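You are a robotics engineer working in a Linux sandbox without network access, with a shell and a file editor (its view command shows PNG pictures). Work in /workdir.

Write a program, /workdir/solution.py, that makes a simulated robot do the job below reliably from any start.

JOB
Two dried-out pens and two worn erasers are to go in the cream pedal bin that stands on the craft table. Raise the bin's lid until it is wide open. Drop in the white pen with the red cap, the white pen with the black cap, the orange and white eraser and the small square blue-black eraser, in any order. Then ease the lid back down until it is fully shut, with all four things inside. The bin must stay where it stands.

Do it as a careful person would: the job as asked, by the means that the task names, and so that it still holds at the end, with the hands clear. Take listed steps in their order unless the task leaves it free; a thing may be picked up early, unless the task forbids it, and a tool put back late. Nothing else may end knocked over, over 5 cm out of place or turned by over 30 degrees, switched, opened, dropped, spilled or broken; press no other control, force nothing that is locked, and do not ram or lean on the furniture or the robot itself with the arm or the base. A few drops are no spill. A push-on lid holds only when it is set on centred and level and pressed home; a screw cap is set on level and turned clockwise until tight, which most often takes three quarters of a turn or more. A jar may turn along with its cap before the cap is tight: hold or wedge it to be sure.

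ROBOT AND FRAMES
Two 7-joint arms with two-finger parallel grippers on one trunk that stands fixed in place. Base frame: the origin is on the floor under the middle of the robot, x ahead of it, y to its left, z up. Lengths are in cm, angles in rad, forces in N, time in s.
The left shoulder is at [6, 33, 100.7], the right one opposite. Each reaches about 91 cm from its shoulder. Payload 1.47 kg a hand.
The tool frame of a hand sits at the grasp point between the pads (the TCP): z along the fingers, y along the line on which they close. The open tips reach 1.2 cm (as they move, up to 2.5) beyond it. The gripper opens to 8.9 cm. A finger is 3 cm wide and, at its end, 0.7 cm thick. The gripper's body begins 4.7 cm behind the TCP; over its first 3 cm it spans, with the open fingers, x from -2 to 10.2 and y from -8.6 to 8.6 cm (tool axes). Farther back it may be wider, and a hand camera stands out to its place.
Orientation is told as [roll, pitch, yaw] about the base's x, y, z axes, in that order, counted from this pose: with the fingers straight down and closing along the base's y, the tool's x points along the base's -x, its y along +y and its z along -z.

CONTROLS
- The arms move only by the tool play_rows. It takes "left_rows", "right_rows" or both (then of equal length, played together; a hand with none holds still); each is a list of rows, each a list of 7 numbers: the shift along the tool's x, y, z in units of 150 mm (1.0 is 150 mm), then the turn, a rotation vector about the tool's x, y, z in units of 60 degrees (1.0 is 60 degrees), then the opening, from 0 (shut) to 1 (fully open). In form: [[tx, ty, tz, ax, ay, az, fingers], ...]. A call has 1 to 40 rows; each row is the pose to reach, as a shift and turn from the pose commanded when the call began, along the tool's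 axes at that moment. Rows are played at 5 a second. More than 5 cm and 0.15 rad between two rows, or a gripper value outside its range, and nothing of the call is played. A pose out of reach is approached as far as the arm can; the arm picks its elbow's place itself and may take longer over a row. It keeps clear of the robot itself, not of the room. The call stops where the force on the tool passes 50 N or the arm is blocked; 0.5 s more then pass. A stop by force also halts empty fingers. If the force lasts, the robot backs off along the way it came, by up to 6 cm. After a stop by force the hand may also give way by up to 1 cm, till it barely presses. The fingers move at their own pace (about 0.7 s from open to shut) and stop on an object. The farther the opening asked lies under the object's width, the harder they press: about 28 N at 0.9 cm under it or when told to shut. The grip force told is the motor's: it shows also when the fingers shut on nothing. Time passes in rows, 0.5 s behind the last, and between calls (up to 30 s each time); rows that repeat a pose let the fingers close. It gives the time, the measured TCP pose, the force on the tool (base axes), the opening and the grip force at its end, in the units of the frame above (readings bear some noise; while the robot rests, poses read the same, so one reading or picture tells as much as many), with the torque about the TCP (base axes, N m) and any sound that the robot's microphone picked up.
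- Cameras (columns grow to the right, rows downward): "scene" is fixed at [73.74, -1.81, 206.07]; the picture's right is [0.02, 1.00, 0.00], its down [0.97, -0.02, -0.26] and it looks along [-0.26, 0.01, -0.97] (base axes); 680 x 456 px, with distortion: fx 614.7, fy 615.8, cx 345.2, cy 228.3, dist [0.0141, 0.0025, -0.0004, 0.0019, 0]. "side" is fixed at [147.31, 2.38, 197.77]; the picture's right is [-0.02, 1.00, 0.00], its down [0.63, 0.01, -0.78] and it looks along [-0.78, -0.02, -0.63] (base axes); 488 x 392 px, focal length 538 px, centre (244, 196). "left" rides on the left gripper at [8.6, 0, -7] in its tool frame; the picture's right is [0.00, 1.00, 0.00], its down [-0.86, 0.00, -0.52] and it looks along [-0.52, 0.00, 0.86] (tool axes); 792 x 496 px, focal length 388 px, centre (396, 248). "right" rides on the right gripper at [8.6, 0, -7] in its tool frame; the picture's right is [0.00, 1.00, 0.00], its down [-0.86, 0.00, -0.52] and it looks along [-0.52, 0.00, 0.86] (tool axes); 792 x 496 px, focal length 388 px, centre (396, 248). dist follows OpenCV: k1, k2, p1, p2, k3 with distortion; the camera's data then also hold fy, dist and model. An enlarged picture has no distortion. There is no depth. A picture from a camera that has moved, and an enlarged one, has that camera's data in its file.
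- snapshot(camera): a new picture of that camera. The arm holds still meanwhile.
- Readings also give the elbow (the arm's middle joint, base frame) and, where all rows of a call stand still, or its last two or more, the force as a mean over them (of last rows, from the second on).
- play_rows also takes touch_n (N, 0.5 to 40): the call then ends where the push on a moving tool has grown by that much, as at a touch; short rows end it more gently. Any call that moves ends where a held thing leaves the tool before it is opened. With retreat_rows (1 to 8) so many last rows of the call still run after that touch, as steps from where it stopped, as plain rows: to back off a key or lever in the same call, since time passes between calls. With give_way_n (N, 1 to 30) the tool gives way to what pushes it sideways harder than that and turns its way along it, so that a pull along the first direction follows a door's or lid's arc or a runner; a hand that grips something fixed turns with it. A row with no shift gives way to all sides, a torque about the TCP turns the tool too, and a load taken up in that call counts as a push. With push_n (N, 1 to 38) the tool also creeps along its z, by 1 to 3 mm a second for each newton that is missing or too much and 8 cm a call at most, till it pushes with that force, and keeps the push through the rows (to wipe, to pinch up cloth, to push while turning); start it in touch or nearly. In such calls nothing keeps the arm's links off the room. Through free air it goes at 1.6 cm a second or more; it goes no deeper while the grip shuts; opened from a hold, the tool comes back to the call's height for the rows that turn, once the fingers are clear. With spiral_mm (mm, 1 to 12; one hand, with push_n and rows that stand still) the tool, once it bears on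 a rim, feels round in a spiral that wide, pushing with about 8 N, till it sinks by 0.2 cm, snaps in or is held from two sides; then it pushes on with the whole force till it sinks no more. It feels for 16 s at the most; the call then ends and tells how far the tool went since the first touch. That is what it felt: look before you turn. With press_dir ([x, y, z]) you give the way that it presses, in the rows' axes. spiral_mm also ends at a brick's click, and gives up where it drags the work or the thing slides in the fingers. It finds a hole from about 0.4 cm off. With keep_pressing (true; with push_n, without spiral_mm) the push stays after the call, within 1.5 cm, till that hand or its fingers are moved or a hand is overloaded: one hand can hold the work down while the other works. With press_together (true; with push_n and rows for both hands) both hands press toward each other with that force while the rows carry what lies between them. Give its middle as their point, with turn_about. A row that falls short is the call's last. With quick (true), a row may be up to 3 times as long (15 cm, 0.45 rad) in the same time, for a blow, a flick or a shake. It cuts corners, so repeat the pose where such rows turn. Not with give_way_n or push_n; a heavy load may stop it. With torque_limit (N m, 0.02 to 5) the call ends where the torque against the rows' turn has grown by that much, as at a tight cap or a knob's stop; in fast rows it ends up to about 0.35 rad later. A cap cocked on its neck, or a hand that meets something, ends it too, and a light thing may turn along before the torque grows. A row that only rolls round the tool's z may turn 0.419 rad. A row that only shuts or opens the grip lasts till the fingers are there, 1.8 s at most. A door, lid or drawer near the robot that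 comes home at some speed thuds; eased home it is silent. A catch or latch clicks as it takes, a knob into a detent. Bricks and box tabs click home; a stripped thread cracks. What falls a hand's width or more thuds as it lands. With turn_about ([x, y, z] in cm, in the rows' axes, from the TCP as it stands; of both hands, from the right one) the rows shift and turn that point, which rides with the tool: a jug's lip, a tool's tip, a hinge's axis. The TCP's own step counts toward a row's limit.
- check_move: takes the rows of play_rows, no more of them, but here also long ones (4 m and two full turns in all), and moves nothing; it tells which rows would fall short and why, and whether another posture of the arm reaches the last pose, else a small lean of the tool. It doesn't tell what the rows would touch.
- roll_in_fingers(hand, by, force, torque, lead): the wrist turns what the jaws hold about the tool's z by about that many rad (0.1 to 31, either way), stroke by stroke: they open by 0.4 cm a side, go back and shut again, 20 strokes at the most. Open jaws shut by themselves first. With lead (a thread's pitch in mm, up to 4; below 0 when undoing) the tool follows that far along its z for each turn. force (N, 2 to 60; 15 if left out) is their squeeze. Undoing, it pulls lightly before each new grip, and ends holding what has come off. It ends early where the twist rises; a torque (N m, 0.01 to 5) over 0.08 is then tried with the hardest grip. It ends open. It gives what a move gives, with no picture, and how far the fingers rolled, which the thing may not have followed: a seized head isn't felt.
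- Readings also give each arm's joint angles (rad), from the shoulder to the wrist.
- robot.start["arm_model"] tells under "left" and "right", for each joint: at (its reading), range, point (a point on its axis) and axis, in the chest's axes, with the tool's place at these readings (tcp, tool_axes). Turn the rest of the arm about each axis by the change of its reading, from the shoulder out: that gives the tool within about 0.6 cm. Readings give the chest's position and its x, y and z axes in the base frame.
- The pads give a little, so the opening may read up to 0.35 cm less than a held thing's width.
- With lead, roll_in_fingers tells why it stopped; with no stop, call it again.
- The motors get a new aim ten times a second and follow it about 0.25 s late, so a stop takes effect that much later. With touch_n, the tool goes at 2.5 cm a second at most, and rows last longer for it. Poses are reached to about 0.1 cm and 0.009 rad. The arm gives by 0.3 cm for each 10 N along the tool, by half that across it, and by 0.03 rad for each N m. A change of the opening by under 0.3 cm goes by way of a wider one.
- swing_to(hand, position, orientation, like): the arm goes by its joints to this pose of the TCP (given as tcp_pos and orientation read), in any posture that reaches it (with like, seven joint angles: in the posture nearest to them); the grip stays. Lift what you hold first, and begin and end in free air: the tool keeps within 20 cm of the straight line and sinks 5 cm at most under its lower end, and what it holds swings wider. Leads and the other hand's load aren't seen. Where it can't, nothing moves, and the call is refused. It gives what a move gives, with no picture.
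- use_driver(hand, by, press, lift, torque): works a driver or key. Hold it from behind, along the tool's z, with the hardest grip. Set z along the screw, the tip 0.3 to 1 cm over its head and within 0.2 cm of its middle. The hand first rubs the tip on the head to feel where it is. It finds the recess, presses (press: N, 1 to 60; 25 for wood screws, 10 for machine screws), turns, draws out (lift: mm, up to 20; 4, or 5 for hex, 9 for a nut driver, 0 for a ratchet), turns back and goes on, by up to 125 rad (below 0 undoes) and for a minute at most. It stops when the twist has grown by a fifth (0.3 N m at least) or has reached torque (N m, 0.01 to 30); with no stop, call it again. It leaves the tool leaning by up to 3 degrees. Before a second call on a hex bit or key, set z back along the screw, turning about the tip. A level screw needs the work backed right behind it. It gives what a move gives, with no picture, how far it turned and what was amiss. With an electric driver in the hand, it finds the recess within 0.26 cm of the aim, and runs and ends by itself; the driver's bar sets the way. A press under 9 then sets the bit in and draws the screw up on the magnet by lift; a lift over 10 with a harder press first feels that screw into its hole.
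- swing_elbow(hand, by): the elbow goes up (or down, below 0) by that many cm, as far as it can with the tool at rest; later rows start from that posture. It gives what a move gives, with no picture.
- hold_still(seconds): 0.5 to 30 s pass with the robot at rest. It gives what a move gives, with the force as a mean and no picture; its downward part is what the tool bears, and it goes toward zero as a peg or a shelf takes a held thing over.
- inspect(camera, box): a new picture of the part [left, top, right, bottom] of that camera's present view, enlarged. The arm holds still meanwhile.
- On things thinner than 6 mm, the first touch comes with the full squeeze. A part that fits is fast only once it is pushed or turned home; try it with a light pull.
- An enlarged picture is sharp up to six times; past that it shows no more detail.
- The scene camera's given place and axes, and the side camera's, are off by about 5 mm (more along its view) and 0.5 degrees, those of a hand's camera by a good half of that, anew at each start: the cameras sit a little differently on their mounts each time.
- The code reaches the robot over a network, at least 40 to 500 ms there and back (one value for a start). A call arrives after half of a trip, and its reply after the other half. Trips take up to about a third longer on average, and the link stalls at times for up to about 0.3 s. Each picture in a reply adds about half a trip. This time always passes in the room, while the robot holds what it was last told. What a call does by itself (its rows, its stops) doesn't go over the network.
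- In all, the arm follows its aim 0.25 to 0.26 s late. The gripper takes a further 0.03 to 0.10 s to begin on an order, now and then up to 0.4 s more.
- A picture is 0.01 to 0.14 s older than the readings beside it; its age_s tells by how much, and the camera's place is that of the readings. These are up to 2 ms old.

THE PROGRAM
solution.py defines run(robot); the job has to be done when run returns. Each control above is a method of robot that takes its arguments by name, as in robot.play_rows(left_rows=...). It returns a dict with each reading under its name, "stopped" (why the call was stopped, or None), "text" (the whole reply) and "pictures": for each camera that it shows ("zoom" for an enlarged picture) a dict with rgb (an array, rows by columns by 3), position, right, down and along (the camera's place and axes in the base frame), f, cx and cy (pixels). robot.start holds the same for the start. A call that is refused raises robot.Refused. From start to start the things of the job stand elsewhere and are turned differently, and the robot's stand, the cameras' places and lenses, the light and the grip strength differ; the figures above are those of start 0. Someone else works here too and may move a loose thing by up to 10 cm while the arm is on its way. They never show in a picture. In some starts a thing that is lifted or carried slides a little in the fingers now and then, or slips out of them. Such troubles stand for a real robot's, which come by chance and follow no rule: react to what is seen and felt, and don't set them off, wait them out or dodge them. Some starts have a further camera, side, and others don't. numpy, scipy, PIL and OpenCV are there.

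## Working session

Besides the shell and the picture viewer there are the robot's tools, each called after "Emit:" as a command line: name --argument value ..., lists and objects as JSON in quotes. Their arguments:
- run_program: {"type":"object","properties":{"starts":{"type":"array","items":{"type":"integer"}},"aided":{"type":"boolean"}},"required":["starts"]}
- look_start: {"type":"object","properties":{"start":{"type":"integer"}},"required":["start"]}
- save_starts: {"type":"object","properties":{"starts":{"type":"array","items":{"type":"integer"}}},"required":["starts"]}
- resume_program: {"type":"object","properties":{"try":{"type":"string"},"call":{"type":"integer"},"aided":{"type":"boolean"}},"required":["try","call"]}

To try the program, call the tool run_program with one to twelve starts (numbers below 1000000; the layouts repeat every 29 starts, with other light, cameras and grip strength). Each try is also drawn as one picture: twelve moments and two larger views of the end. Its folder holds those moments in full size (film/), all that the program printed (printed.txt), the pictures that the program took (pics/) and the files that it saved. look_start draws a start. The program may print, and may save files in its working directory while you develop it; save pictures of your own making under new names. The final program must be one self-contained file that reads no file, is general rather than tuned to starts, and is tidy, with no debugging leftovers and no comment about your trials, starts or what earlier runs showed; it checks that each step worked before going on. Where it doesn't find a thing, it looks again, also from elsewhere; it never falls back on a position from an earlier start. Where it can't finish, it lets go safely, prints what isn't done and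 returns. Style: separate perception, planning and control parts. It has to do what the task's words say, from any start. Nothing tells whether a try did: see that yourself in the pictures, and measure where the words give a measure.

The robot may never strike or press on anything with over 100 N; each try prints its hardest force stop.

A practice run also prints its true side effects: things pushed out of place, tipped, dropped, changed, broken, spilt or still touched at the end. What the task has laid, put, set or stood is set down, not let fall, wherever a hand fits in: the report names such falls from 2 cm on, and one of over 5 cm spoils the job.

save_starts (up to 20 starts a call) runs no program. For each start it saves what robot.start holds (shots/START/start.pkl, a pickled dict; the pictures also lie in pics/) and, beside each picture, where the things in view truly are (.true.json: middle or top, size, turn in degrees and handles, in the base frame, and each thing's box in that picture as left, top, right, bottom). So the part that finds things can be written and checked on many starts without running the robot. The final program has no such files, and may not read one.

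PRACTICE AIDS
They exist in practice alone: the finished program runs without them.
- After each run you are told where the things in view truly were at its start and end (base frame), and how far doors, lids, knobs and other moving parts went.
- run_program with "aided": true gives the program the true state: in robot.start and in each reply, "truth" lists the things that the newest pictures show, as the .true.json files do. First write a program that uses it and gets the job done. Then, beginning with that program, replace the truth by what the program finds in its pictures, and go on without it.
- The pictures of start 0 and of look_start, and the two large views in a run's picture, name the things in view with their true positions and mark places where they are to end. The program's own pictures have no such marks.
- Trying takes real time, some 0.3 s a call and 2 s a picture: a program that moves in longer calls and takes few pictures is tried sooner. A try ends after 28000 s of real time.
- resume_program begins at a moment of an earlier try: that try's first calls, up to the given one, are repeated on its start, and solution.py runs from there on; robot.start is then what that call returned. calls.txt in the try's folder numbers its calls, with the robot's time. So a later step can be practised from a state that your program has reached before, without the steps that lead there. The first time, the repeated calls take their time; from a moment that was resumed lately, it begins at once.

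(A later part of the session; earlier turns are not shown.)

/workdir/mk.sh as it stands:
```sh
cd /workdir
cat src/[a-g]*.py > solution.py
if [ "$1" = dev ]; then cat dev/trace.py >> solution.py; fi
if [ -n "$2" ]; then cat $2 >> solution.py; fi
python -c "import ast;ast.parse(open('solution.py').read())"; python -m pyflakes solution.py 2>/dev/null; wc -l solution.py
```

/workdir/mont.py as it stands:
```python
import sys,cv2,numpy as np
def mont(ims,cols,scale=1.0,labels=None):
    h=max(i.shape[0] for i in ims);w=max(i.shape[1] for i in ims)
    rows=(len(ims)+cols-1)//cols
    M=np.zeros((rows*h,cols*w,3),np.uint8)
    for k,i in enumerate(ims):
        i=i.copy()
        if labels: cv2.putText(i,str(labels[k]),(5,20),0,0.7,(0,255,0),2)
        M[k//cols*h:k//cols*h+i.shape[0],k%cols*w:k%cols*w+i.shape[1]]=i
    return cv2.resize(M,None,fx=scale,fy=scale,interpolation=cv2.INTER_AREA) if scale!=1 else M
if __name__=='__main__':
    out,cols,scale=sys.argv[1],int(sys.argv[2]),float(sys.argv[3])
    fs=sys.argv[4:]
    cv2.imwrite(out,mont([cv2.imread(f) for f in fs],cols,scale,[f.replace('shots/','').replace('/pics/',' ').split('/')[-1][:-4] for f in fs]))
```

```bash
cd /workdir && cat src/g_job.py; cat dev/trace.py; cat dev/lib.py dev/tr.py
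```

```text
def other_hand(hand):
    return HANDS[1 - HANDS.index(hand)]


class Pilot:
    """Takes one arm at a time from place to place by clear ways, while the other is parked."""

    def __init__(self, driver, bin_):
        self.driver, self.bin = driver, bin_
        self.loads = dict.fromkeys(HANDS)
        self.rng = np.random.default_rng(0)

    def space(self, hand):
        driver = self.driver
        return Space(driver.arms[hand], self.bin, driver.hull(other_hand(hand)),
                     hand_spheres(driver.opening(hand), self.loads[hand]))

    def plans(self, planner, *arguments):
        """The planner's best plans for either arm."""
        plans = []
        for hand in HANDS:
            other = self.driver.arms[other_hand(hand)]
            space = replace(self.space(hand), other_arm=other.hull(parking_posture(other, self.bin), FULL_OPENING))
            plans += planner(space, self.driver.joints(hand), *arguments, self.rng)[:3]
        return sorted(plans, key=lambda plan: plan.cost)[:4]

    def has_lost_load(self, hand):
        return self.loads[hand] is not None and self.driver.opening(hand) < EMPTY_GRIP

    def travel(self, hand, goal, keep=None):
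        """Takes the arm to this posture. False where there is no way, or the move was stopped."""
        driver = self.driver
        for _ in range(4):
            space = self.space(hand)
            if space.arm.agility(driver.joints(hand))[0] < 0.03:
                driver.line(hand, *bent_pose(space, driver.joints(hand)), touch=6)
            path = plan_travel(space, driver.joints(hand), goal, self.rng, keep)
            if path is None:
                return False
            while path:
                count = stretch_by_rows(space, driver.joints(hand), path)
                if not count:
                    break
                arrived = driver.glide(hand, path[:count])
                if arrived:
                    driver.set_elbow(hand, path[count - 1])
                if driver.readings["stopped"] or self.has_lost_load(hand):
                    return False
                if not arrived:
                    break
                path = path[count:]
            if not path and space.arm.apart(driver.joints(hand), goal) < 4.5:
                return True
        return False

    def park(self, *hands):
        for hand in hands:
            arm = self.driver.arms[hand]
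            goal = parking_posture(arm, self.bin)
            parked = arm.apart(self.driver.joints(hand), goal) < 4.5 or self.travel(hand, goal)
            if not (parked or self.travel(hand, arm.turned_out([0.6])[0]) or self.travel(hand, goal)):
                raise Trouble(f"the {hand} arm finds no way aside")

    def reach(self, plan, opening=None):
        """Takes the plan's arm to its posture. The fingers close before the way, and open after it."""
        driver, hand = self.driver, plan.hand
        self.park(other_hand(hand))
        if opening is not None and opening < driver.opening(hand):
            driver.grip(hand, opening)
        if not self.travel(hand, plan.posture):
            return False
        return opening is None or opening == driver.asked_opening[hand] or driver.grip(hand, opening)

    def look_at(self, target, distance, around):
        """A hand's view of the target, or None."""
        plan = next(filter(self.reach, self.plans(plan_look, target, distance, around)), None)
        return plan and self.driver.look(plan.hand)

    def look_from_afar(self):
        self.park(*HANDS)
        return [self.driver.look(camera) for camera in self.driver.fixed_cameras]


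def find_bin(driver):
    """The shut bin, and the views that show it. Where the first ones don't, the arms make way for more."""
    views = driver.first_views
    for angle in (0.4, 0.8, None):
        bin_ = spot_bin(views, 0.0)
        if bin_:
            return measure_bin(views, bin_)[0], views
        if angle is None:
            raise Trouble("the bin was not found")
        for hand in HANDS:
            driver.glide(hand, joint_line(driver.joints(hand), driver.arms[hand].turned_out([angle])[0]))
        views = [driver.look(camera) for camera in (*driver.fixed_cameras, *HANDS)]


class LidWork:
    """Measures how the bin stands, and raises and shuts its lid by the tab."""

    def __init__(self, pilot):
        self.pilot, self.driver = pilot, pilot.driver
        self.as_left = None   # the bin as the scene camera had it after the lid was last moved

    def measure(self, views):
        """Adds close looks to these views till they leave no doubt where the tab is."""
        pilot, views, looked_toward, lead = self.pilot, list(views), [], 0.0
        for side in (-0.8, 0.8, 0.0, -1.6, 1.6, np.pi):
            bin_ = pilot.bin
            target = bin_.hinge + (bin_.axes @ [6.0, 0.0, 8.0] if bin_.lid else bin_.axes @ [21.0, 0.0, 5.0])
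            view = pilot.look_at(target, 38.0 if bin_.lid else 28.0, bin_.yaw + side)
            if view:
                views.append(view)
                looked_toward.append(bin_.yaw)
                pilot.bin, lead = measure_bin(views, bin_)
            if lead > 0.8 and (np.abs(wrapped(np.array(looked_toward) - pilot.bin.yaw)) < 0.3).sum() >= 2:
                return
        if lead < 0.2:
            raise Trouble("the lid's tab was not found")

    def measure_anew(self):
        pilot = self.pilot
        views = pilot.look_from_afar()
        pilot.bin = measure_bin(views, spot_bin(views, pilot.bin.lid) or pilot.bin)[0]
        self.measure(views)

    def has_moved(self):
        self.pilot.park(*HANDS)
        now = bin_as_seen(self.driver.look("scene"), self.pilot.bin)[0]
        return np.linalg.norm(now.foot - self.as_left.foot) > 0.6

    def set_to(self, goal):
        """Raises or shuts the lid, till a picture from above shows that it is there."""
        pilot = self.pilot
        for attempt in range(4):
            if attempt or (self.as_left and self.has_moved()):
                self.measure_anew()
            self._guide(goal)
            pilot.park(*HANDS)
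            view = self.driver.look("scene")
            angle = lid_angle(view, pilot.bin)
            pilot.bin = replace(pilot.bin, lid=LID_OPEN if angle else 0.0)
            self.as_left = bin_as_seen(view, pilot.bin)[0]
            if abs(angle - goal) < 0.25:
                return
        raise Trouble("the lid could not be " + ("raised" if goal else "shut"))

    def _guide(self, goal):
        """Sets the fingers round the tab and leads it along its arc; back again where it meets something."""
        pilot, driver, raising = self.pilot, self.driver, goal > 0
        angle = begin = LID_OPEN - goal
        plan = next((plan for plan in pilot.plans(plan_lid, raising)
                     if pilot.reach(plan, plan.opening(begin) + FORK_SPARE)
                     and lid_way_is_clear(pilot.space(plan.hand), driver.joints(plan.hand), plan, raising)), None)
        if plan is None:
            return
        if driver.line(plan.hand, *plan.pose(pilot.bin, begin), touch=4):
            driver.grip(plan.hand, plan.opening(begin))
            angle = self._follow_arc(plan, begin, goal)
            if abs(angle - goal) > 0.05:
                angle = self._follow_arc(plan, angle, begin)
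            driver.grip(plan.hand, plan.opening(angle) + FORK_SPARE)
        driver.line(plan.hand, *plan.pose(pilot.bin, angle, FORK_BACK_OFF), touch=8)
        pilot.bin = replace(pilot.bin, lid=LID_OPEN if angle > np.pi / 2 - 0.05 else 0.0)

    def _follow_arc(self, plan, begin, end):
        """Gives the angle that the fingers have come to. They ease the lid home with the tab pinched."""
        driver, bin_ = self.driver, self.pilot.bin
        shares, loose_end = np.linspace(0, 1, MOST_ROWS + 1)[1:], max(end, min(begin, CREEP_FROM))
        loose = begin + (loose_end - begin) * (1 - np.cos(np.pi * shares)) / 2
        stretches = [(angles, FORK_PLAY) for angles in np.split(loose, 8)]
        if loose_end > end:
            stretches += [([loose_end] * 2, FORK_PINCH), (loose_end + (CREEP_TO - loose_end) * shares, FORK_PINCH)]
        for angles, play in stretches:
            poses = [plan.pose(bin_, angle) for angle in angles]
            if not driver.play(plan.hand, poses, [plan.opening(angle, play) for angle in angles], touch=12):
                angles, reached = np.linspace(begin, end, 95), driver.pose(plan.hand)[0]
                return min(angles, key=lambda angle: np.linalg.norm(plan.pose(bin_, angle)[0] - reached))
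        return end


class Collector:
    """Finds the things on the table and drops them into the open bin."""

    def __init__(self, pilot):
        self.pilot, self.driver = pilot, pilot.driver
        self.front = table_front(self.driver.first_views, pilot.bin)
        self.sightings = Sightings()
        for view in self.driver.first_views:
            self.sightings.take_in(self._map(view))

    def _map(self, view, near=None):
        return TableMap(view, self.pilot.bin, self.front, near)

    def put_in(self, kind):
        """Tries till the thing is in the bin. False where it can't be found or taken."""
        pilot, tried, fell_over_bin = self.pilot, [], False
        for _ in range(8):
            thing = self._locate(kind) or (None if fell_over_bin else self.sightings.likely(kind))
            if thing is None:
                break
            fell_over_bin = False
            plans = pilot.plans(plan_pick, thing, tried)
            plan = next((plan for plan in plans if pilot.reach(plan, plan.grasp.opening)), None)
            if plan is None:
                continue
            tried.append(plan.grasp.pose(thing)[1])
            thing = self._grip(plan, thing)
            if thing is None:
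                continue
            if self._carry(plan, thing):
                self.sightings.note_gone(kind)
                return True
            place = self.sightings.last_places[kind.name]
            fell_over_bin = np.linalg.norm(place - pilot.bin.foot) < BIN_RADIUS + 2.0
        else:
            return False
        return fell_over_bin

    def _locate(self, kind):
        """A sure sighting of the thing. Where there is none, it looks from afar and then with the hands."""
        pilot, sightings = self.pilot, self.sightings
        if not sightings.sure(kind):
            for view in pilot.look_from_afar():
                sightings.take_in(self._map(view))
        last_place = sightings.last_places.get(kind.name, pilot.bin.foot)
        places = [last_place, *(thing.middle for thing in sightings.of(kind)[:3]), *survey_places(pilot.bin, last_place)]
        for place in places:
            outward = place - pilot.bin.foot
            if not sightings.sure(kind) and np.linalg.norm(outward) > BIN_RADIUS:
                view = pilot.look_at(place, 36.0, np.arctan2(outward[1], outward[0]))
                if view:
                    sightings.take_in(self._map(view, place))
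        return sightings.sure(kind)

    def _grip(self, plan, planned):
        """Goes down from the entry, looks twice on the way and grips. Gives the thing as gripped, or None."""
        pilot, driver, hand, grasp, thing = self.pilot, self.driver, plan.hand, plan.grasp, planned
        for here, onward in ((grasp.entry_back, LOOK_BACK), (LOOK_BACK, FEEL_BACK)):
            table = self._map(driver.look(hand), thing.middle)
            partly_hidden = thing is not planned and table.shows(thing) < 0.9
            seen = self.sightings.confirm(planned, table) or (partly_hidden and thing)
            if not (seen and grasp_still_fits(pilot.space(hand), driver.joints(hand), grasp, planned, seen, here)):
                break
            thing = seen
            if not driver.line(hand, *grasp.pose(thing, onward), touch=6):
                break
        else:
            driver.line(hand, *grasp.pose(thing), touch=6)
            if np.linalg.norm(driver.pose(hand)[0] - grasp.pose(thing)[0]) < 0.5:
                driver.grip(hand, 0.0, rows=3)
                if grasp.holds(driver.opening(hand)):
                    return thing
                driver.grip(hand, grasp.opening)
            self.sightings.forget(thing.kind)
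        driver.line(hand, *grasp.pose(thing, grasp.entry_back))
        return None

    def _carry(self, plan, thing):
        """Lifts the thing and drops it in the bin's mouth. True where it was heard to land there."""
        pilot, driver, hand, grasp = self.pilot, self.driver, plan.hand, plan.grasp
        pilot.loads[hand] = grasp.load(thing)
        driver.line(hand, *grasp.pose(thing, grasp.entry_back))
        if pilot.has_lost_load(hand):
            self._note_fall(hand, thing)
            driver.line(hand, *grasp.pose(thing, grasp.entry_back))
            return False
        lifted = driver.joints(hand)
        for careful, drop in product((True, False), plan.drops):
            keep = over_table(driver.arms[hand], lifted, drop.posture, self.front) if careful else None
            if pilot.travel(hand, drop.posture, keep):
                thuds = driver.thuds
                inside = driver.line(hand, drop.position, drop.axes, touch=6)
                if inside or pilot.has_lost_load(hand):
                    driver.grip(hand, grasp.opening, rows=5)
                    self._note_fall(hand, thing)
                driver.line(hand, drop.entry, drop.axes)
                if pilot.loads[hand] is None:
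                    return inside and driver.thuds > thuds
            if pilot.has_lost_load(hand):
                self._note_fall(hand, thing)
                return False
        self._put_back(plan, thing, lifted)
        return False

    def _note_fall(self, hand, thing):
        self.pilot.loads[hand] = None
        self.sightings.note_fall(thing.kind, self.driver.pose(hand)[0])

    def _put_back(self, plan, thing, lifted):
        """Sets the thing down where it lay, or else straight under the hand."""
        pilot, driver, hand = self.pilot, self.driver, plan.hand
        returned = pilot.travel(hand, lifted)
        above, axes = driver.aim[hand]
        position = plan.grasp.pose(thing)[0] if returned else np.array([*above[:2], TABLE_Z])
        if not pilot.has_lost_load(hand):
            driver.line(hand, position, axes, touch=4)
            driver.grip(hand, plan.grasp.opening)
        self._note_fall(hand, thing)
        driver.line(hand, above, axes)


def run(robot):
    driver, left_out, shut = Driver(robot), list(KINDS), False
    try:
        bin_, views = find_bin(driver)
        pilot = Pilot(driver, bin_)
        lid = LidWork(pilot)
        lid.measure(views)
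        collector = Collector(pilot)
        lid.set_to(LID_OPEN)
        for kind in KINDS * 2:
            if kind in left_out and collector.put_in(kind):
                left_out.remove(kind)
        lid.set_to(0.0)
        shut = True
    except Trouble as trouble:
        print(f"Stopped with empty hands: {trouble}.")
    for kind in left_out:
        print(f"Not done: the {kind.name} is not in the bin.")
    if not shut:
        print("Not done: the lid has not been shut on the things.")
    elif not left_out:
        print("Done: all four things are in the bin and its lid is shut.")


# ---------------- development trace ----------------
import pickle, time, traceback
_D={'data':[],'t':0}
def _wrap(cls,name,after):
    f=getattr(cls,name)
    def g(self,*a,**k):
        r=f(self,*a,**k); after(self,r,*a,**k); return r
    setattr(cls,name,g)
def _p(*a): print(*a,end=' ')
def _arr(s,r,hand,reply,position,axes):
    _D['t']=reply['t']
    if not r: _p('\n  NOTARR t=%.0f'%reply['t'],hand,reply['stopped'],(s.pose(hand)[0]-position).round(1),reply[hand+'_contact_force'],'w%.2f'%s.opening(hand))
    for w in ('thud','click','crack'):
        if w in reply['text']: _p('<%s>'%w)
    _D['keys']=list(reply)
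_wrap(Driver,'_arrived',_arr)
def _vw(s,r,camera,picture):
    p=dict(picture); p['rgb']=cv2.imencode('.png',p['rgb'])[1]
    _D['data'].append((_D['t'],camera,p,{k:v for k,v in s.readings.items() if k.startswith(HANDS)},r.position,_D.get('bin')))
_wrap(Driver,'_view',_vw)
def _ms(s,r,views): b=s.pilot.bin; _D['bin']=(b.x,b.y,b.yaw,b.lid); _p('BIN %.2f %.2f yaw %.1f (+90: %.1f) n=%d'%(b.x,b.y,np.degrees(b.yaw),np.degrees(wrapped(b.yaw+np.pi/2)),len(_D['data'])))
_wrap(LidWork,'measure',_ms)
_wrap(LidWork,'_follow_arc',lambda s,r,plan,a,b:_p('\nARC',plan.hand,'c%.1f'%plan.cost,'%.0f>%.0f'%tuple(np.degrees([a,r])),'t=%.0f'%_D['t']))
def _st(s,r,goal): b=s.pilot.bin; _D['bin']=(b.x,b.y,b.yaw,b.lid)
_wrap(LidWork,'set_to',_st)
_wrap(LidWork,'has_moved',lambda s,r: r and _p('BINMOVED'))
_wrap(Pilot,'travel',lambda s,r,hand,goal,keep=None: r or _p('NOTRAVEL',hand,keep is not None))
_wrap(Pilot,'plans',lambda s,r,planner,*a: r or _p('NOPLAN',planner.__name__))
_wrap(Pilot,'look_at',lambda s,r,target,*a:_p('L(%.0f,%.0f)'%tuple(target[:2])+('' if r else 'X')))
_wrap(Pilot,'look_from_afar',lambda s,r:_p('AFAR'))
def _T(t): return t and '(%.1f %.1f %.0f s%.2f%s)'%(t.x,t.y,np.degrees(wrapped(t.yaw)),t.score,'' if t.kind in KINDS else ' EDGE')
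_wrap(Collector,'_locate',lambda s,r,kind:_p('\n'+kind.name.replace('pen with the ','')[:6],'t=%.0f'%_D['t'],_T(r)))
_wrap(Sightings,'confirm',lambda s,r,thing,table:_p(_T(r) if not r or r.distance(thing)>1 or r.kind not in KINDS else '%.1f/s%.2f'%(r.distance(thing),r.score)))
_wrap(Collector,'_grip',lambda s,r,plan,t:_p(plan.hand[0],'c%.1f q%d[%s]'%(plan.cost,plan.grasp.quarter%2,','.join('%d'%x for x in plan.grasp.shape*9.99)),'w%.2f'%s.driver.opening(plan.hand) if r else 'NOGRIP'))
_wrap(Collector,'_carry',lambda s,r,plan,t: r or _p('NOTIN',s.sightings.last_places[t.kind.name].round(0)))
_lw=lid_way_is_clear
def lid_way_is_clear(*a):
    r=_lw(*a); r or _p('LIDWAY'); return r
_la=lid_angle
def lid_angle(*a):
    r=_la(*a); _p('seen %.0f'%np.degrees(r)); return r
_run=run
def run(robot):
    try: _run(robot)
    except Exception: traceback.print_exc(); print(traceback.format_exc())
    pickle.dump(_D['data'],open('trace.pkl','wb')); print('cpu %.0f t %.0f'%(time.process_time(),_D['t']))

_bp=bent_pose
def bent_pose(*a):
    _p('BEND'); return _bp(*a)
import sys,os; sys.path.insert(0,'/workdir/dev'); sys.path.insert(0,'/workdir')
import glob
exec(''.join(open(f).read() for f in sorted(glob.glob(os.environ.get('SRC','/workdir/src')+'/[a-e]*.py'))))
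from data import *
from mont import mont
def robot_spheres(R):
    rows=[]
    for h in HANDS:
        C,r=Arm(R,h).spheres(np.array(R[h+'_joint angles']),hand_spheres(R[h+'_gripper_width'])); rows.append(np.c_[C[0],r])
    return np.vstack(rows)
def mkview(p,R): return View(p,robot_spheres(R))
def wrap(a,p=2*np.pi): return (a+p/2)%p-p/2
NAMES={'pen with the red cap':'red fine liner','pen with the black cap':'black fine liner','orange and white eraser':'eraser','blue-black eraser':'navy eraser block'}
def true_thing(k,T):
    t=T.get(NAMES[k.name])
    if t is None or t['centre'][2]>77.2 or np.hypot(*(np.array(t['centre'])-T['pedal bin']['centre'])[:2])<12: return None
    if k.is_pen:
        cap=T.get(NAMES[k.name]+' cap'); c=np.array(t['centre'])
        yaw=np.pi/2 if cap is None else np.arctan2(*(np.array(cap['centre'])-c)[1::-1])
        return Thing(k,*(c+.35*heading(yaw))[:2],yaw,1.,np.zeros((0,2)))
    return Thing(k,*t['centre'][:2],np.radians(t['yaw']),1.,np.zeros((0,2)))
def tool(R,h): return np.array(R[h+'_tcp_pos']),Rotation.from_euler('xyz',R[h+'_orientation']).as_matrix()@FINGERS_DOWN
@functools.lru_cache(None)
def cam_err(s,h):
    st=shot(s)[0]; return camera_error(mkview(st['pictures'][h],st),*tool(st,h))
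def calview(s,c,p,R):
    v=mkview(p,R)
    if c in HANDS: v.position=v.position+tool(R,c)[1]@cam_err(s,c)
    return v
def show(col): return (np.exp(col)-4).clip(0,255).astype(np.uint8)[:,:,::-1]
def all_views(tags=('start','tile','entry','look','after','tab'),starts=range(40),runs=RUNS):
    """yields id, tag, camera, view, truth, bin"""
    if 'start' in tags:
        for s in starts:
            st,T=shot(s)
            for c in st['pictures']: yield f's{s}','start',c,calview(s,c,st['pictures'][c],st),T,Bin(*bin_of(T))
    for r in runs:
        s=int(r.split('start')[1])
        for e in entries(r,[t for t in tags if t!='start'] or ['none']):
            yield r,e[0],e[1],calview(s,e[1],e[2],e[4]),e[3],Bin(*bin_of(e[3]),np.radians(e[3]['pedal bin lid']['now']))
@functools.lru_cache(None)
def front(s):
    st,T=shot(s); return table_front([calview(s,c,p,st) for c,p in st['pictures'].items()],Bin(*bin_of(T)))
from lib import *
def trace(run):
    """yields index, time, camera, view, bin"""
    D=pickle.load(open(f'/workdir/runs/{run}/trace.pkl','rb')); s=int(run.split('start')[1]); st=shot(s%29)[0]; out=[]
    for i,(t,c,p,R,pos,b) in enumerate(D):
        p=dict(p); p['rgb']=cv2.imdecode(p['rgb'],1); RR=dict(st); RR.update(R)
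        v=mkview(p,RR); v.position=pos; out.append((i,t,c,v,Bin(*b) if b else Bin(*bin_of(shot(s%29)[1])),RR))
    return out
def draw(v,things,clutter=True):
    im=show(v.colour).copy(); im[v.open<.5]=(im[v.open<.5]*.6+[60,0,0]).astype(np.uint8)
    for f in things:
        k=f.kind; c=f.middle+np.array([[a*k.length/2,b*k.width/2,0] for a,b in((1,1),(1,-1),(-1,-1),(-1,1))])@turn(UP*f.yaw).T
        P=v.project(c).astype(np.int32); cv2.polylines(im,[P],True,(0,255,255),1); cv2.putText(im,'%s %.2f'%(k.name.replace('pen with the ','')[:5],f.score),tuple(map(int,P[0])),0,.6,(0,255,255),2)
        if clutter:
            for p in v.project(np.c_[f.clutter,np.full(len(f.clutter),TABLE_Z+.6)]).astype(int): cv2.circle(im,tuple(map(int,p)),2,(0,255,0),-1)
    return im
def sheet(run,idx,kinds,out='/workdir/view/tr.png',cols=3,scale=.6,least=.15):
    ims=[];L=[]
    for r,ii in ([(run,idx)] if isinstance(run,str) else zip(run,idx)):
      for i,t,c,v,b,R in trace(r):
        if i not in ii: continue
        o=v.position+v.axes[:,2]*(TABLE_Z-v.position[2])/v.axes[2,2]
        M=TableMap(v,b,front(int(r.split('start')[1])%29),o if c in HANDS and t>0 else None)
        ims.append(draw(v,[f for k in kinds for f in M.find(k) if f.score>least])); L.append('%s #%d t%.0f %s'%(r[4:],i,t,c))
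    cv2.imwrite(out,mont(ims,cols,scale,L))
if __name__=='__main__':
    for r in sys.argv[1:]: print(r,[(i,round(t),c[:2]) for i,t,c,*_ in trace(r)])
```

```bash
cd /workdir/dev && cat t_p2.py t_p4.py t_p4s.py t_t3.py t_t3s.py; cat data.py
```

```text
from lib import *
import time
def setup(s,lid=LID_OPEN):
    st,T=shot(s); b=Bin(*bin_of(T),lid); arms={h:Arm(st,h) for h in HANDS}
    park={h:parking_posture(arms[h],b) for h in HANDS}
    sp={h:Space(arms[h],b,arms[o].hull(park[o],FULL_OPENING),hand_spheres(FULL_OPENING)) for h,o in (HANDS,HANDS[::-1])}
    return st,T,b,arms,park,sp
def picks(s,t,rng):
    st,T,b,arms,park,sp=setup(s)
    return sorted([p for h in HANDS for p in plan_pick(sp[h],park[h],t,[],rng)],key=lambda p:p.cost)
if __name__=='__main__':
  rng=np.random.default_rng(0)
  for s in range(29):
    st,T,b,arms,park,sp=setup(s); out=[]
    for k in KINDS:
        t=true_thing(k,T)
        if t is None: out.append('   none      '); continue
        t0=time.time(); P=picks(s,t,rng)
        gap=(bin_distance(b,t.spheres()[:,:3])-t.spheres()[:,3]).min()
        out.append('g%4.1f c%4.1f%s%d %s'%(gap,P[0].cost,P[0].hand[0],P[0].grasp.quarter%2,''.join('%3d'%x for x in P[0].grasp.shape*9.99)) if P else 'g%4.1f NOPLAN '%gap)
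    print(s,'bin %.0f %.0f %.0f'%(b.x,b.y,np.degrees(b.yaw)),' | '.join(out),'%.1fs'%(time.time()-t0),flush=True)
"""Random placements near the bin: how often is there a pick plan, and at what cost."""
import sys,os
if len(sys.argv)>2: os.environ['SRC']=sys.argv[2]
from t_p2 import *
part=int(sys.argv[1]); out=[]
for n in range(part,240,2):
    rng=np.random.default_rng(n); s=n%29; k=KINDS[[0,2,3][n%3]]
    st,T,b,arms,park,sp=setup(s); f=front(s)
    while True:
        xy=b.foot[:2]+rng.uniform(-27,27,2); t=Thing(k,*xy,rng.uniform(0,6.28),1.,np.zeros((0,2)))
        S=t.spheres(); gap=(bin_distance(b,S[:,:3])-k.width/2).min()
        if 0.3<gap<7 and S[:,0].min()>f+1.5 and np.linalg.norm(xy-b.foot[:2])>13 and xy[0]<max(b.x+6,68): break
    t0=time.time(); P=picks(s,t,rng)
    out.append((n,s,k.name[:6],gap,xy[0]-b.x,xy[0],P[0].cost if P else np.inf,time.time()-t0))
pickle.dump(out,open('/tmp/p4_%d.pkl'%part,'wb'))
import pickle,numpy as np
R=sum((pickle.load(open('/tmp/p4_%d.pkl'%p,'rb')) for p in (0,1)),[])
for name in ('pen wi','orange','blue-b'):
    for lo,hi in ((0,2),(2,4),(4,7)):
        c=np.array([r[6] for r in R if r[2]==name and lo<r[3]<=hi]); print(name,lo,hi,'n',len(c),'noplan',np.isinf(c).sum(),'median %.1f'%np.median(c))
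print('time',np.mean([r[7] for r in R]),max(r[7] for r in R))
print([(r[0],r[2][0],round(r[3],1),round(r[4]),round(r[5])) for r in R if np.isinf(r[6])])
from lib import *
import time,pickle
part=int(sys.argv[1]); out=[]; t0=time.time(); n=0
SH=list(KINDS)+[KINDS[2].on_edge(),KINDS[3].on_edge()]
for id,tag,c,v,T,b in all_views(starts=range(part,40,2),runs=RUNS[part::2]):
    o=v.position+v.axes[:,2]*(TABLE_Z-v.position[2])/v.axes[2,2]
    s=int(id[1:] if tag=='start' else id.split('start')[1])
    M=TableMap(v,b,front(s),o if tag in('entry','look') else None); n+=1
    TT=[true_thing(k,T) for k in KINDS]
    for j,k in enumerate(SH):
        t=true_thing(k,T); F=M.find(k); vis=0
        if t: vis=M.shows(t)
        hit=[f for f in F if t and np.linalg.norm(f.middle-t.middle)<3]; fal=[f for f in F if f not in hit and not any(x and x.covers(f) for x in TT)]
        out.append(dict(id=id,tag=tag,c=c,k=j,vis=vis,t=t and (t.x,t.y,t.yaw),hit=hit and (hit[0].x,hit[0].y,hit[0].yaw,hit[0].score),fal=fal and (fal[0].x,fal[0].y,fal[0].yaw,fal[0].score),n=n,scale=t and v.scale(t.middle)))
pickle.dump(out,open(f'/tmp/t3_{part}.pkl','wb')); print(n,(time.time()-t0)/n)
import pickle,numpy as np,collections
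O=sum((pickle.load(open(f'/tmp/t3_{p}.pkl','rb')) for p in(0,1)),[])
wrap=lambda a,p:(a+p/2)%p-p/2
grp=lambda o:'near' if o['tag'] in('entry','look') else 'hand' if o['c'] in('left','right') else o['c']
for k in range(6):
  for g in('near','hand','scene','zoom','side'):
    S=[o for o in O if o['k']==k and grp(o)==g]; V=[o for o in S if o['vis']>.95]; H=[o for o in V if o['hit']]
    sc=[o['hit'][3] if o['hit'] else 0 for o in V]; fa=[o['fal'][3] if o['fal'] else 0 for o in S]
    e=[np.hypot(o['hit'][0]-o['t'][0],o['hit'][1]-o['t'][1]) for o in H]; a=[abs(np.degrees(wrap(o['hit'][2]-o['t'][2],np.pi/2 if k==3 else 2*np.pi))) for o in H]
    P=lambda x,q,f='%.2f':' '.join(f%z for z in np.percentile(x,q))
    print(k,g.ljust(5),'%3d'%len(V),'true',P(sc,[0,3,10,50]),'| false',P(fa,[50,90,97,100]),'| err',P(e,[50,90,100]),'| yaw',P(a,[50,90,100],'%.0f'))
"""Labelled pictures for development: (id, tag, camera, picture, truth-by-name, readings, start-dict)."""
import pickle,glob,json,cv2,numpy as np,os,functools
def shot(s):
    st=pickle.load(open(f'/workdir/shots/{s}/start.pkl','rb')); T={}
    for f in glob.glob(f'/workdir/shots/{s}/pics/*.true.json'):
        for t in json.load(open(f))['things']: T[t['name']]=t
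    return st,T
def entries(run,tags=None):
    D=pickle.load(open(f'/workdir/runs/{run}/data.pkl','rb')); out=[]
    s=int(run.split('start')[1]); st=shot(s)[0] if os.path.exists(f'/workdir/shots/{s}') else shot(s%29)[0]
    for e in D:
        if tags and e[0] not in tags: continue
        if e[2]['rgb'].ndim<3: e[2]['rgb']=cv2.imdecode(e[2]['rgb'],1)
        R=dict(st); 
        if len(e)>4: R.update(e[4])
        out.append((e[0],e[1],e[2],e[3],R))
    return out
RUNS=['018_start0','018_start10','018_start17','018_start19','018_start22','018_start5','018_start6','018_start9','017_start16','017_start3','014_start26','008_start27']
def bin_of(T):
    l=T['pedal bin lid']; h=np.array(l['handles'][0]); p=np.array(l['pivot']); c=T['pedal bin']['centre']
    return c[0],c[1],np.arctan2(*((h if l['now']<5 else np.array(c))-p)[1::-1])
```

```bash
cd /workdir/dev && export OMP_NUM_THREADS=1 && (python t_p4.py 0 & python t_p4.py 1 & wait) && python t_p4s.py
```

```text
pen wi 0 2 n 20 noplan 3 median 4.5
pen wi 2 4 n 29 noplan 0 median 3.6
pen wi 4 7 n 31 noplan 0 median 3.1
orange 0 2 n 12 noplan 1 median 9.3
orange 2 4 n 24 noplan 1 median 4.3
orange 4 7 n 44 noplan 0 median 3.0
blue-b 0 2 n 26 noplan 4 median 9.4
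blue-b 2 4 n 24 noplan 0 median 4.5
blue-b 4 7 n 30 noplan 0 median 2.9
time 2.8392255266507465 4.289317607879639
[(0, 'p', np.float64(0.8), 7, 66), (76, 'o', np.float64(0.5), -9, 39), (80, 'b', np.float64(0.5), 7, 51), (212, 'b', np.float64(0.4), -14, 38), (13, 'o', np.float64(3.4), 17, 67), (23, 'b', np.float64(0.5), 7, 60), (63, 'p', np.float64(0.5), -7, 46), (101, 'b', np.float64(0.3), 0, 59), (213, 'p', np.float64(0.7), 8, 58)]
```

```bash
cd /workdir/dev && export OMP_NUM_THREADS=1 && timeout 560 python t_p2.py
```

```text
0 bin 59 -1 13 g11.4 c 2.4l0   0  0  0  0  0 | g 7.6 c 4.5r0   0  0  0  0  0 | g 6.5 c 2.4l0   0  0  0  0  0 | g13.1 c 5.1r0   0  0  0  0  0 2.6s
1 bin 59 -11 -3 g10.8 c 3.6r0   0 -1  0  0  0 | g14.6 c 3.4r0   0  0  0  0  0 | g23.8 c 4.7l0   0  0  0  0  0 | g13.3 c 3.0r1   0  0  0  0  0 1.8s
2 bin 58 1 -2 g 9.3 c 3.3l0   0  0  0  0  0 | g 8.8 c 2.9r0   0  0  0  0  0 | g17.3 c 2.8l0   0  0  0  0  0 | g19.5 c 3.1r0   0  0  0  0  0 2.5s
3 bin 54 5 -175 g13.9 c 2.0r0   0  1  0  0  0 | g10.8 c 1.7l0   0  0  0  0  0 | g23.7 c 1.7l0   0  0  0  0  0 | g22.5 c 1.8r0   0  0  0  0  0 2.6s
4 bin 51 -0 -90 g15.6 c 1.9r0   0  0  0  0  0 | g12.6 c 2.2r0   0 -2  0  0  0 | g20.1 c 2.8l0   0  0  0  0  0 | g 2.3 c 2.2r1   0  0  0  0  0 2.8s
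5 bin 53 -11 -173 g22.9 c 2.0r0   0  0  0  0  0 | g-0.8 c 1.7r0   0  0  0  0  0 | g28.8 c 2.5l0   0  0  0  0  0 | g 8.7 c 1.6r0   0  0  0  0  0 2.2s
6 bin 51 -5 -81 g11.7 c 3.4r0   0  0  0 -1  0 | g 9.6 c 1.6r0   0  0  0  0  0 | g 3.2 c 1.8r0   0 -1  0  0  0 | g 6.2 c 1.4r1   0  0  0  0  0 2.7s
7 bin 56 -1 -3 g16.6 c 3.4l0   0  0  0  0  0 | g12.1 c 3.0r0   0  0  0  0  0 | g11.7 c 3.0l0   0  0  0  0  0 | g20.2 c 2.6r0   0  0  0  0  0 2.6s
8 bin 57 -6 13 g13.5 c 2.6l0   0  0  0  0  0 | g 9.1 c 5.8r0   0  0  0  0  0 | g28.3 c 3.0l0   0  0  0  0  0 | g21.3 c 4.9r1   0  0  0  0  0 1.9s
9 bin 52 -12 -91 g25.0 c 2.1r0   0  0  0  0  0 | g 7.2 c 2.1r0   0 -2  0  0  0 | g31.4 c 2.5r0   0  2  0  0  0 | g 6.7 c 1.6r1   0  0  0  0  0 2.7s
10 bin 50 -10 105 g17.2 c 2.3r0   0  0  0  0  0 | g 5.8 c 1.9l0   0  0  0  0  0 | g 2.0 c 5.9l1   3  0  0  0  0 | g18.9 c 2.4l1   0  2  0  0  0 1.8s
11 bin 56 -14 -81 g22.6 c 1.8r0   0  0  0  0  0 | g 7.1 c 1.7r0   0  0  0  0  0 | g 8.5 c 3.7r1   0 -3  0  0  0 | g12.5 c 1.6r1   0  0  0  0  0 2.1s
12 bin 54 -2 -102 g12.0 c 1.8r0   0  0  0  0  0 | g 9.1 c 1.9r0   0  0  0  0  0 | g13.6 c 2.4l0   0  0  0  0  0 | g18.1 c 1.9r1   0  0  0  0  0 2.7s
13 bin 50 -1 97 g11.7 c 2.1r0   0  0  0  0  0 | g11.2 c 1.7l0   0  1  0  0  0 | g11.7 c 1.7l0   0  0  0  0  0 | g23.5 c 2.8r0   0  0  0  0  0 2.7s
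14 bin 59 -6 5 g23.4 c 3.3l0   0  0  0  0  0 | g 4.7 c 5.2r0   0  2  0  0  0 | g19.0 c 3.2l0   0  0  0  0  0 | g10.7 c 4.7r1   0  0  0  0  0 2.3s
15 bin 59 2 -7 g15.8 c 3.4l0   0  0  0  0  0 | g 9.3 c 3.0r0   0  0  0  0  0 | g11.4 c 3.6r0   0 -3  0  0  0 | g12.5 c 2.7r0   0  0  0  0  0 2.5s
16 bin 65 -5 180 g18.5 c 2.5l0   0  0  0  0  0 | g 7.4 c 1.8r0   0  0  0  0  0 | g 6.4 c 1.7r0   0  0  0  0  0 | g 2.4 c 3.6l1   0  0  0  0  0 1.7s
17 bin 60 -30 180 g18.5 c 1.4r0   0  0  0  0  0 | g 7.4 c 1.6r0   0  0  0  0  0 | g 2.1 c 7.0r1  -1 -4 -1  0  0 | g10.7 c 1.4r1   0  0  0  0  0 2.2s
18 bin 48 -1 -98 g11.4 c 2.9l0   0  0  0  0  0 | g 2.8 c 1.5r0   0  0  0  0  0 | g25.0 c 2.4l0   0  0  0  0  0 | g22.4 c 1.6r0   0  0  0  0  0 3.2s
19 bin 58 7 88 g 5.1 c 1.8l0   0  0  0  0  0 | g 2.1 c 3.5r0   0 -3  0  0  0 | g 0.3 c 6.6l0   6  0  0  0  0 | g23.5 c 3.6r0   0  0  0  0  0 2.3s
20 bin 62 10 15 g12.6 c 2.8l0   0  0  0  0  0 | g10.2 c 4.6r0   0  0  0  0  0 | g 8.4 c 3.3l0   0 -3  0  0  0 | g23.2 c 3.7l0   0  3  0  0  0 1.9s
21 bin 53 6 97 g 9.1 c 2.0l0   0  0  0  0  0 | g11.2 c 1.8l0   0  0  0  0  0 | g15.9 c 1.9l0   0  0  0  0  0 | g16.0 c 2.4l0   0 -2  0  0  0 2.0s
22 bin 44 5 88 g 3.6 c 1.9l0   0  0  0  0  0 | g 5.8 c 3.3r0   0  0  0  0  0 | g 3.9 c 1.9l0   0  0  0  0  0 | g24.1 c 3.4r0   0  0  0  0  0 2.7s
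23 bin 53 -1 -92 g14.2 c 2.4r0   0  1  0  0  0 | g 9.1 c 1.8r0   0  0  0  0  0 | g 2.6 c 3.3l0   0 -3  0  0  0 | g19.3 c 2.0r1   0  0  0  0  0 2.9s
24 bin 46 6 109 g 3.6 c 1.9l0   0  0  0  0  0 | g 7.6 c 2.2r0   0  0  0  0  0 | g16.8 c 1.6l0   0  0  0  0  0 | g26.5 c 2.3r1   0  0  0  0  0 3.2s
25 bin 57 -12 -87 g11.5 c 3.4r0   0  0  0  0  0 | g 4.3 c 1.7r0   0  1  0  0  0 | g27.0 c 4.0l0   0  0  0  0  0 | g 7.1 c 1.8r0   0  0  0  0  0 2.0s
26 bin 67 -1 3 g16.7 c 4.6l0   0  0  0  0  0 | g12.9 c 3.9r0   0  0  0  0  0 | g10.5 c 4.5l0   0  1  0  0  0 | g13.3 c 5.2r1   0  0  0  0  0 2.4s
27 bin 59 3 -93 g15.6 c 2.3r0   0  2  0  0  0 | g 9.5 c 1.9r0   0  0  0  0  0 | g11.9 c 1.9l0   0  0  0  0  0 | g 9.7 c 1.8r1   0  0  0  0  0 1.9s
28 bin 63 5 -14 g10.8 c 5.0l0   0  0  0  0  0 | g 7.5 c 3.5r0   0  0  0  0  0 | g 4.8 c 5.7l0   0  0  0  0  0 | g23.1 c 2.7r1   0  0  0  0  0 1.9s
```

```bash
cd /workdir && sh mk.sh dev
```

```text
1911 solution.py
```

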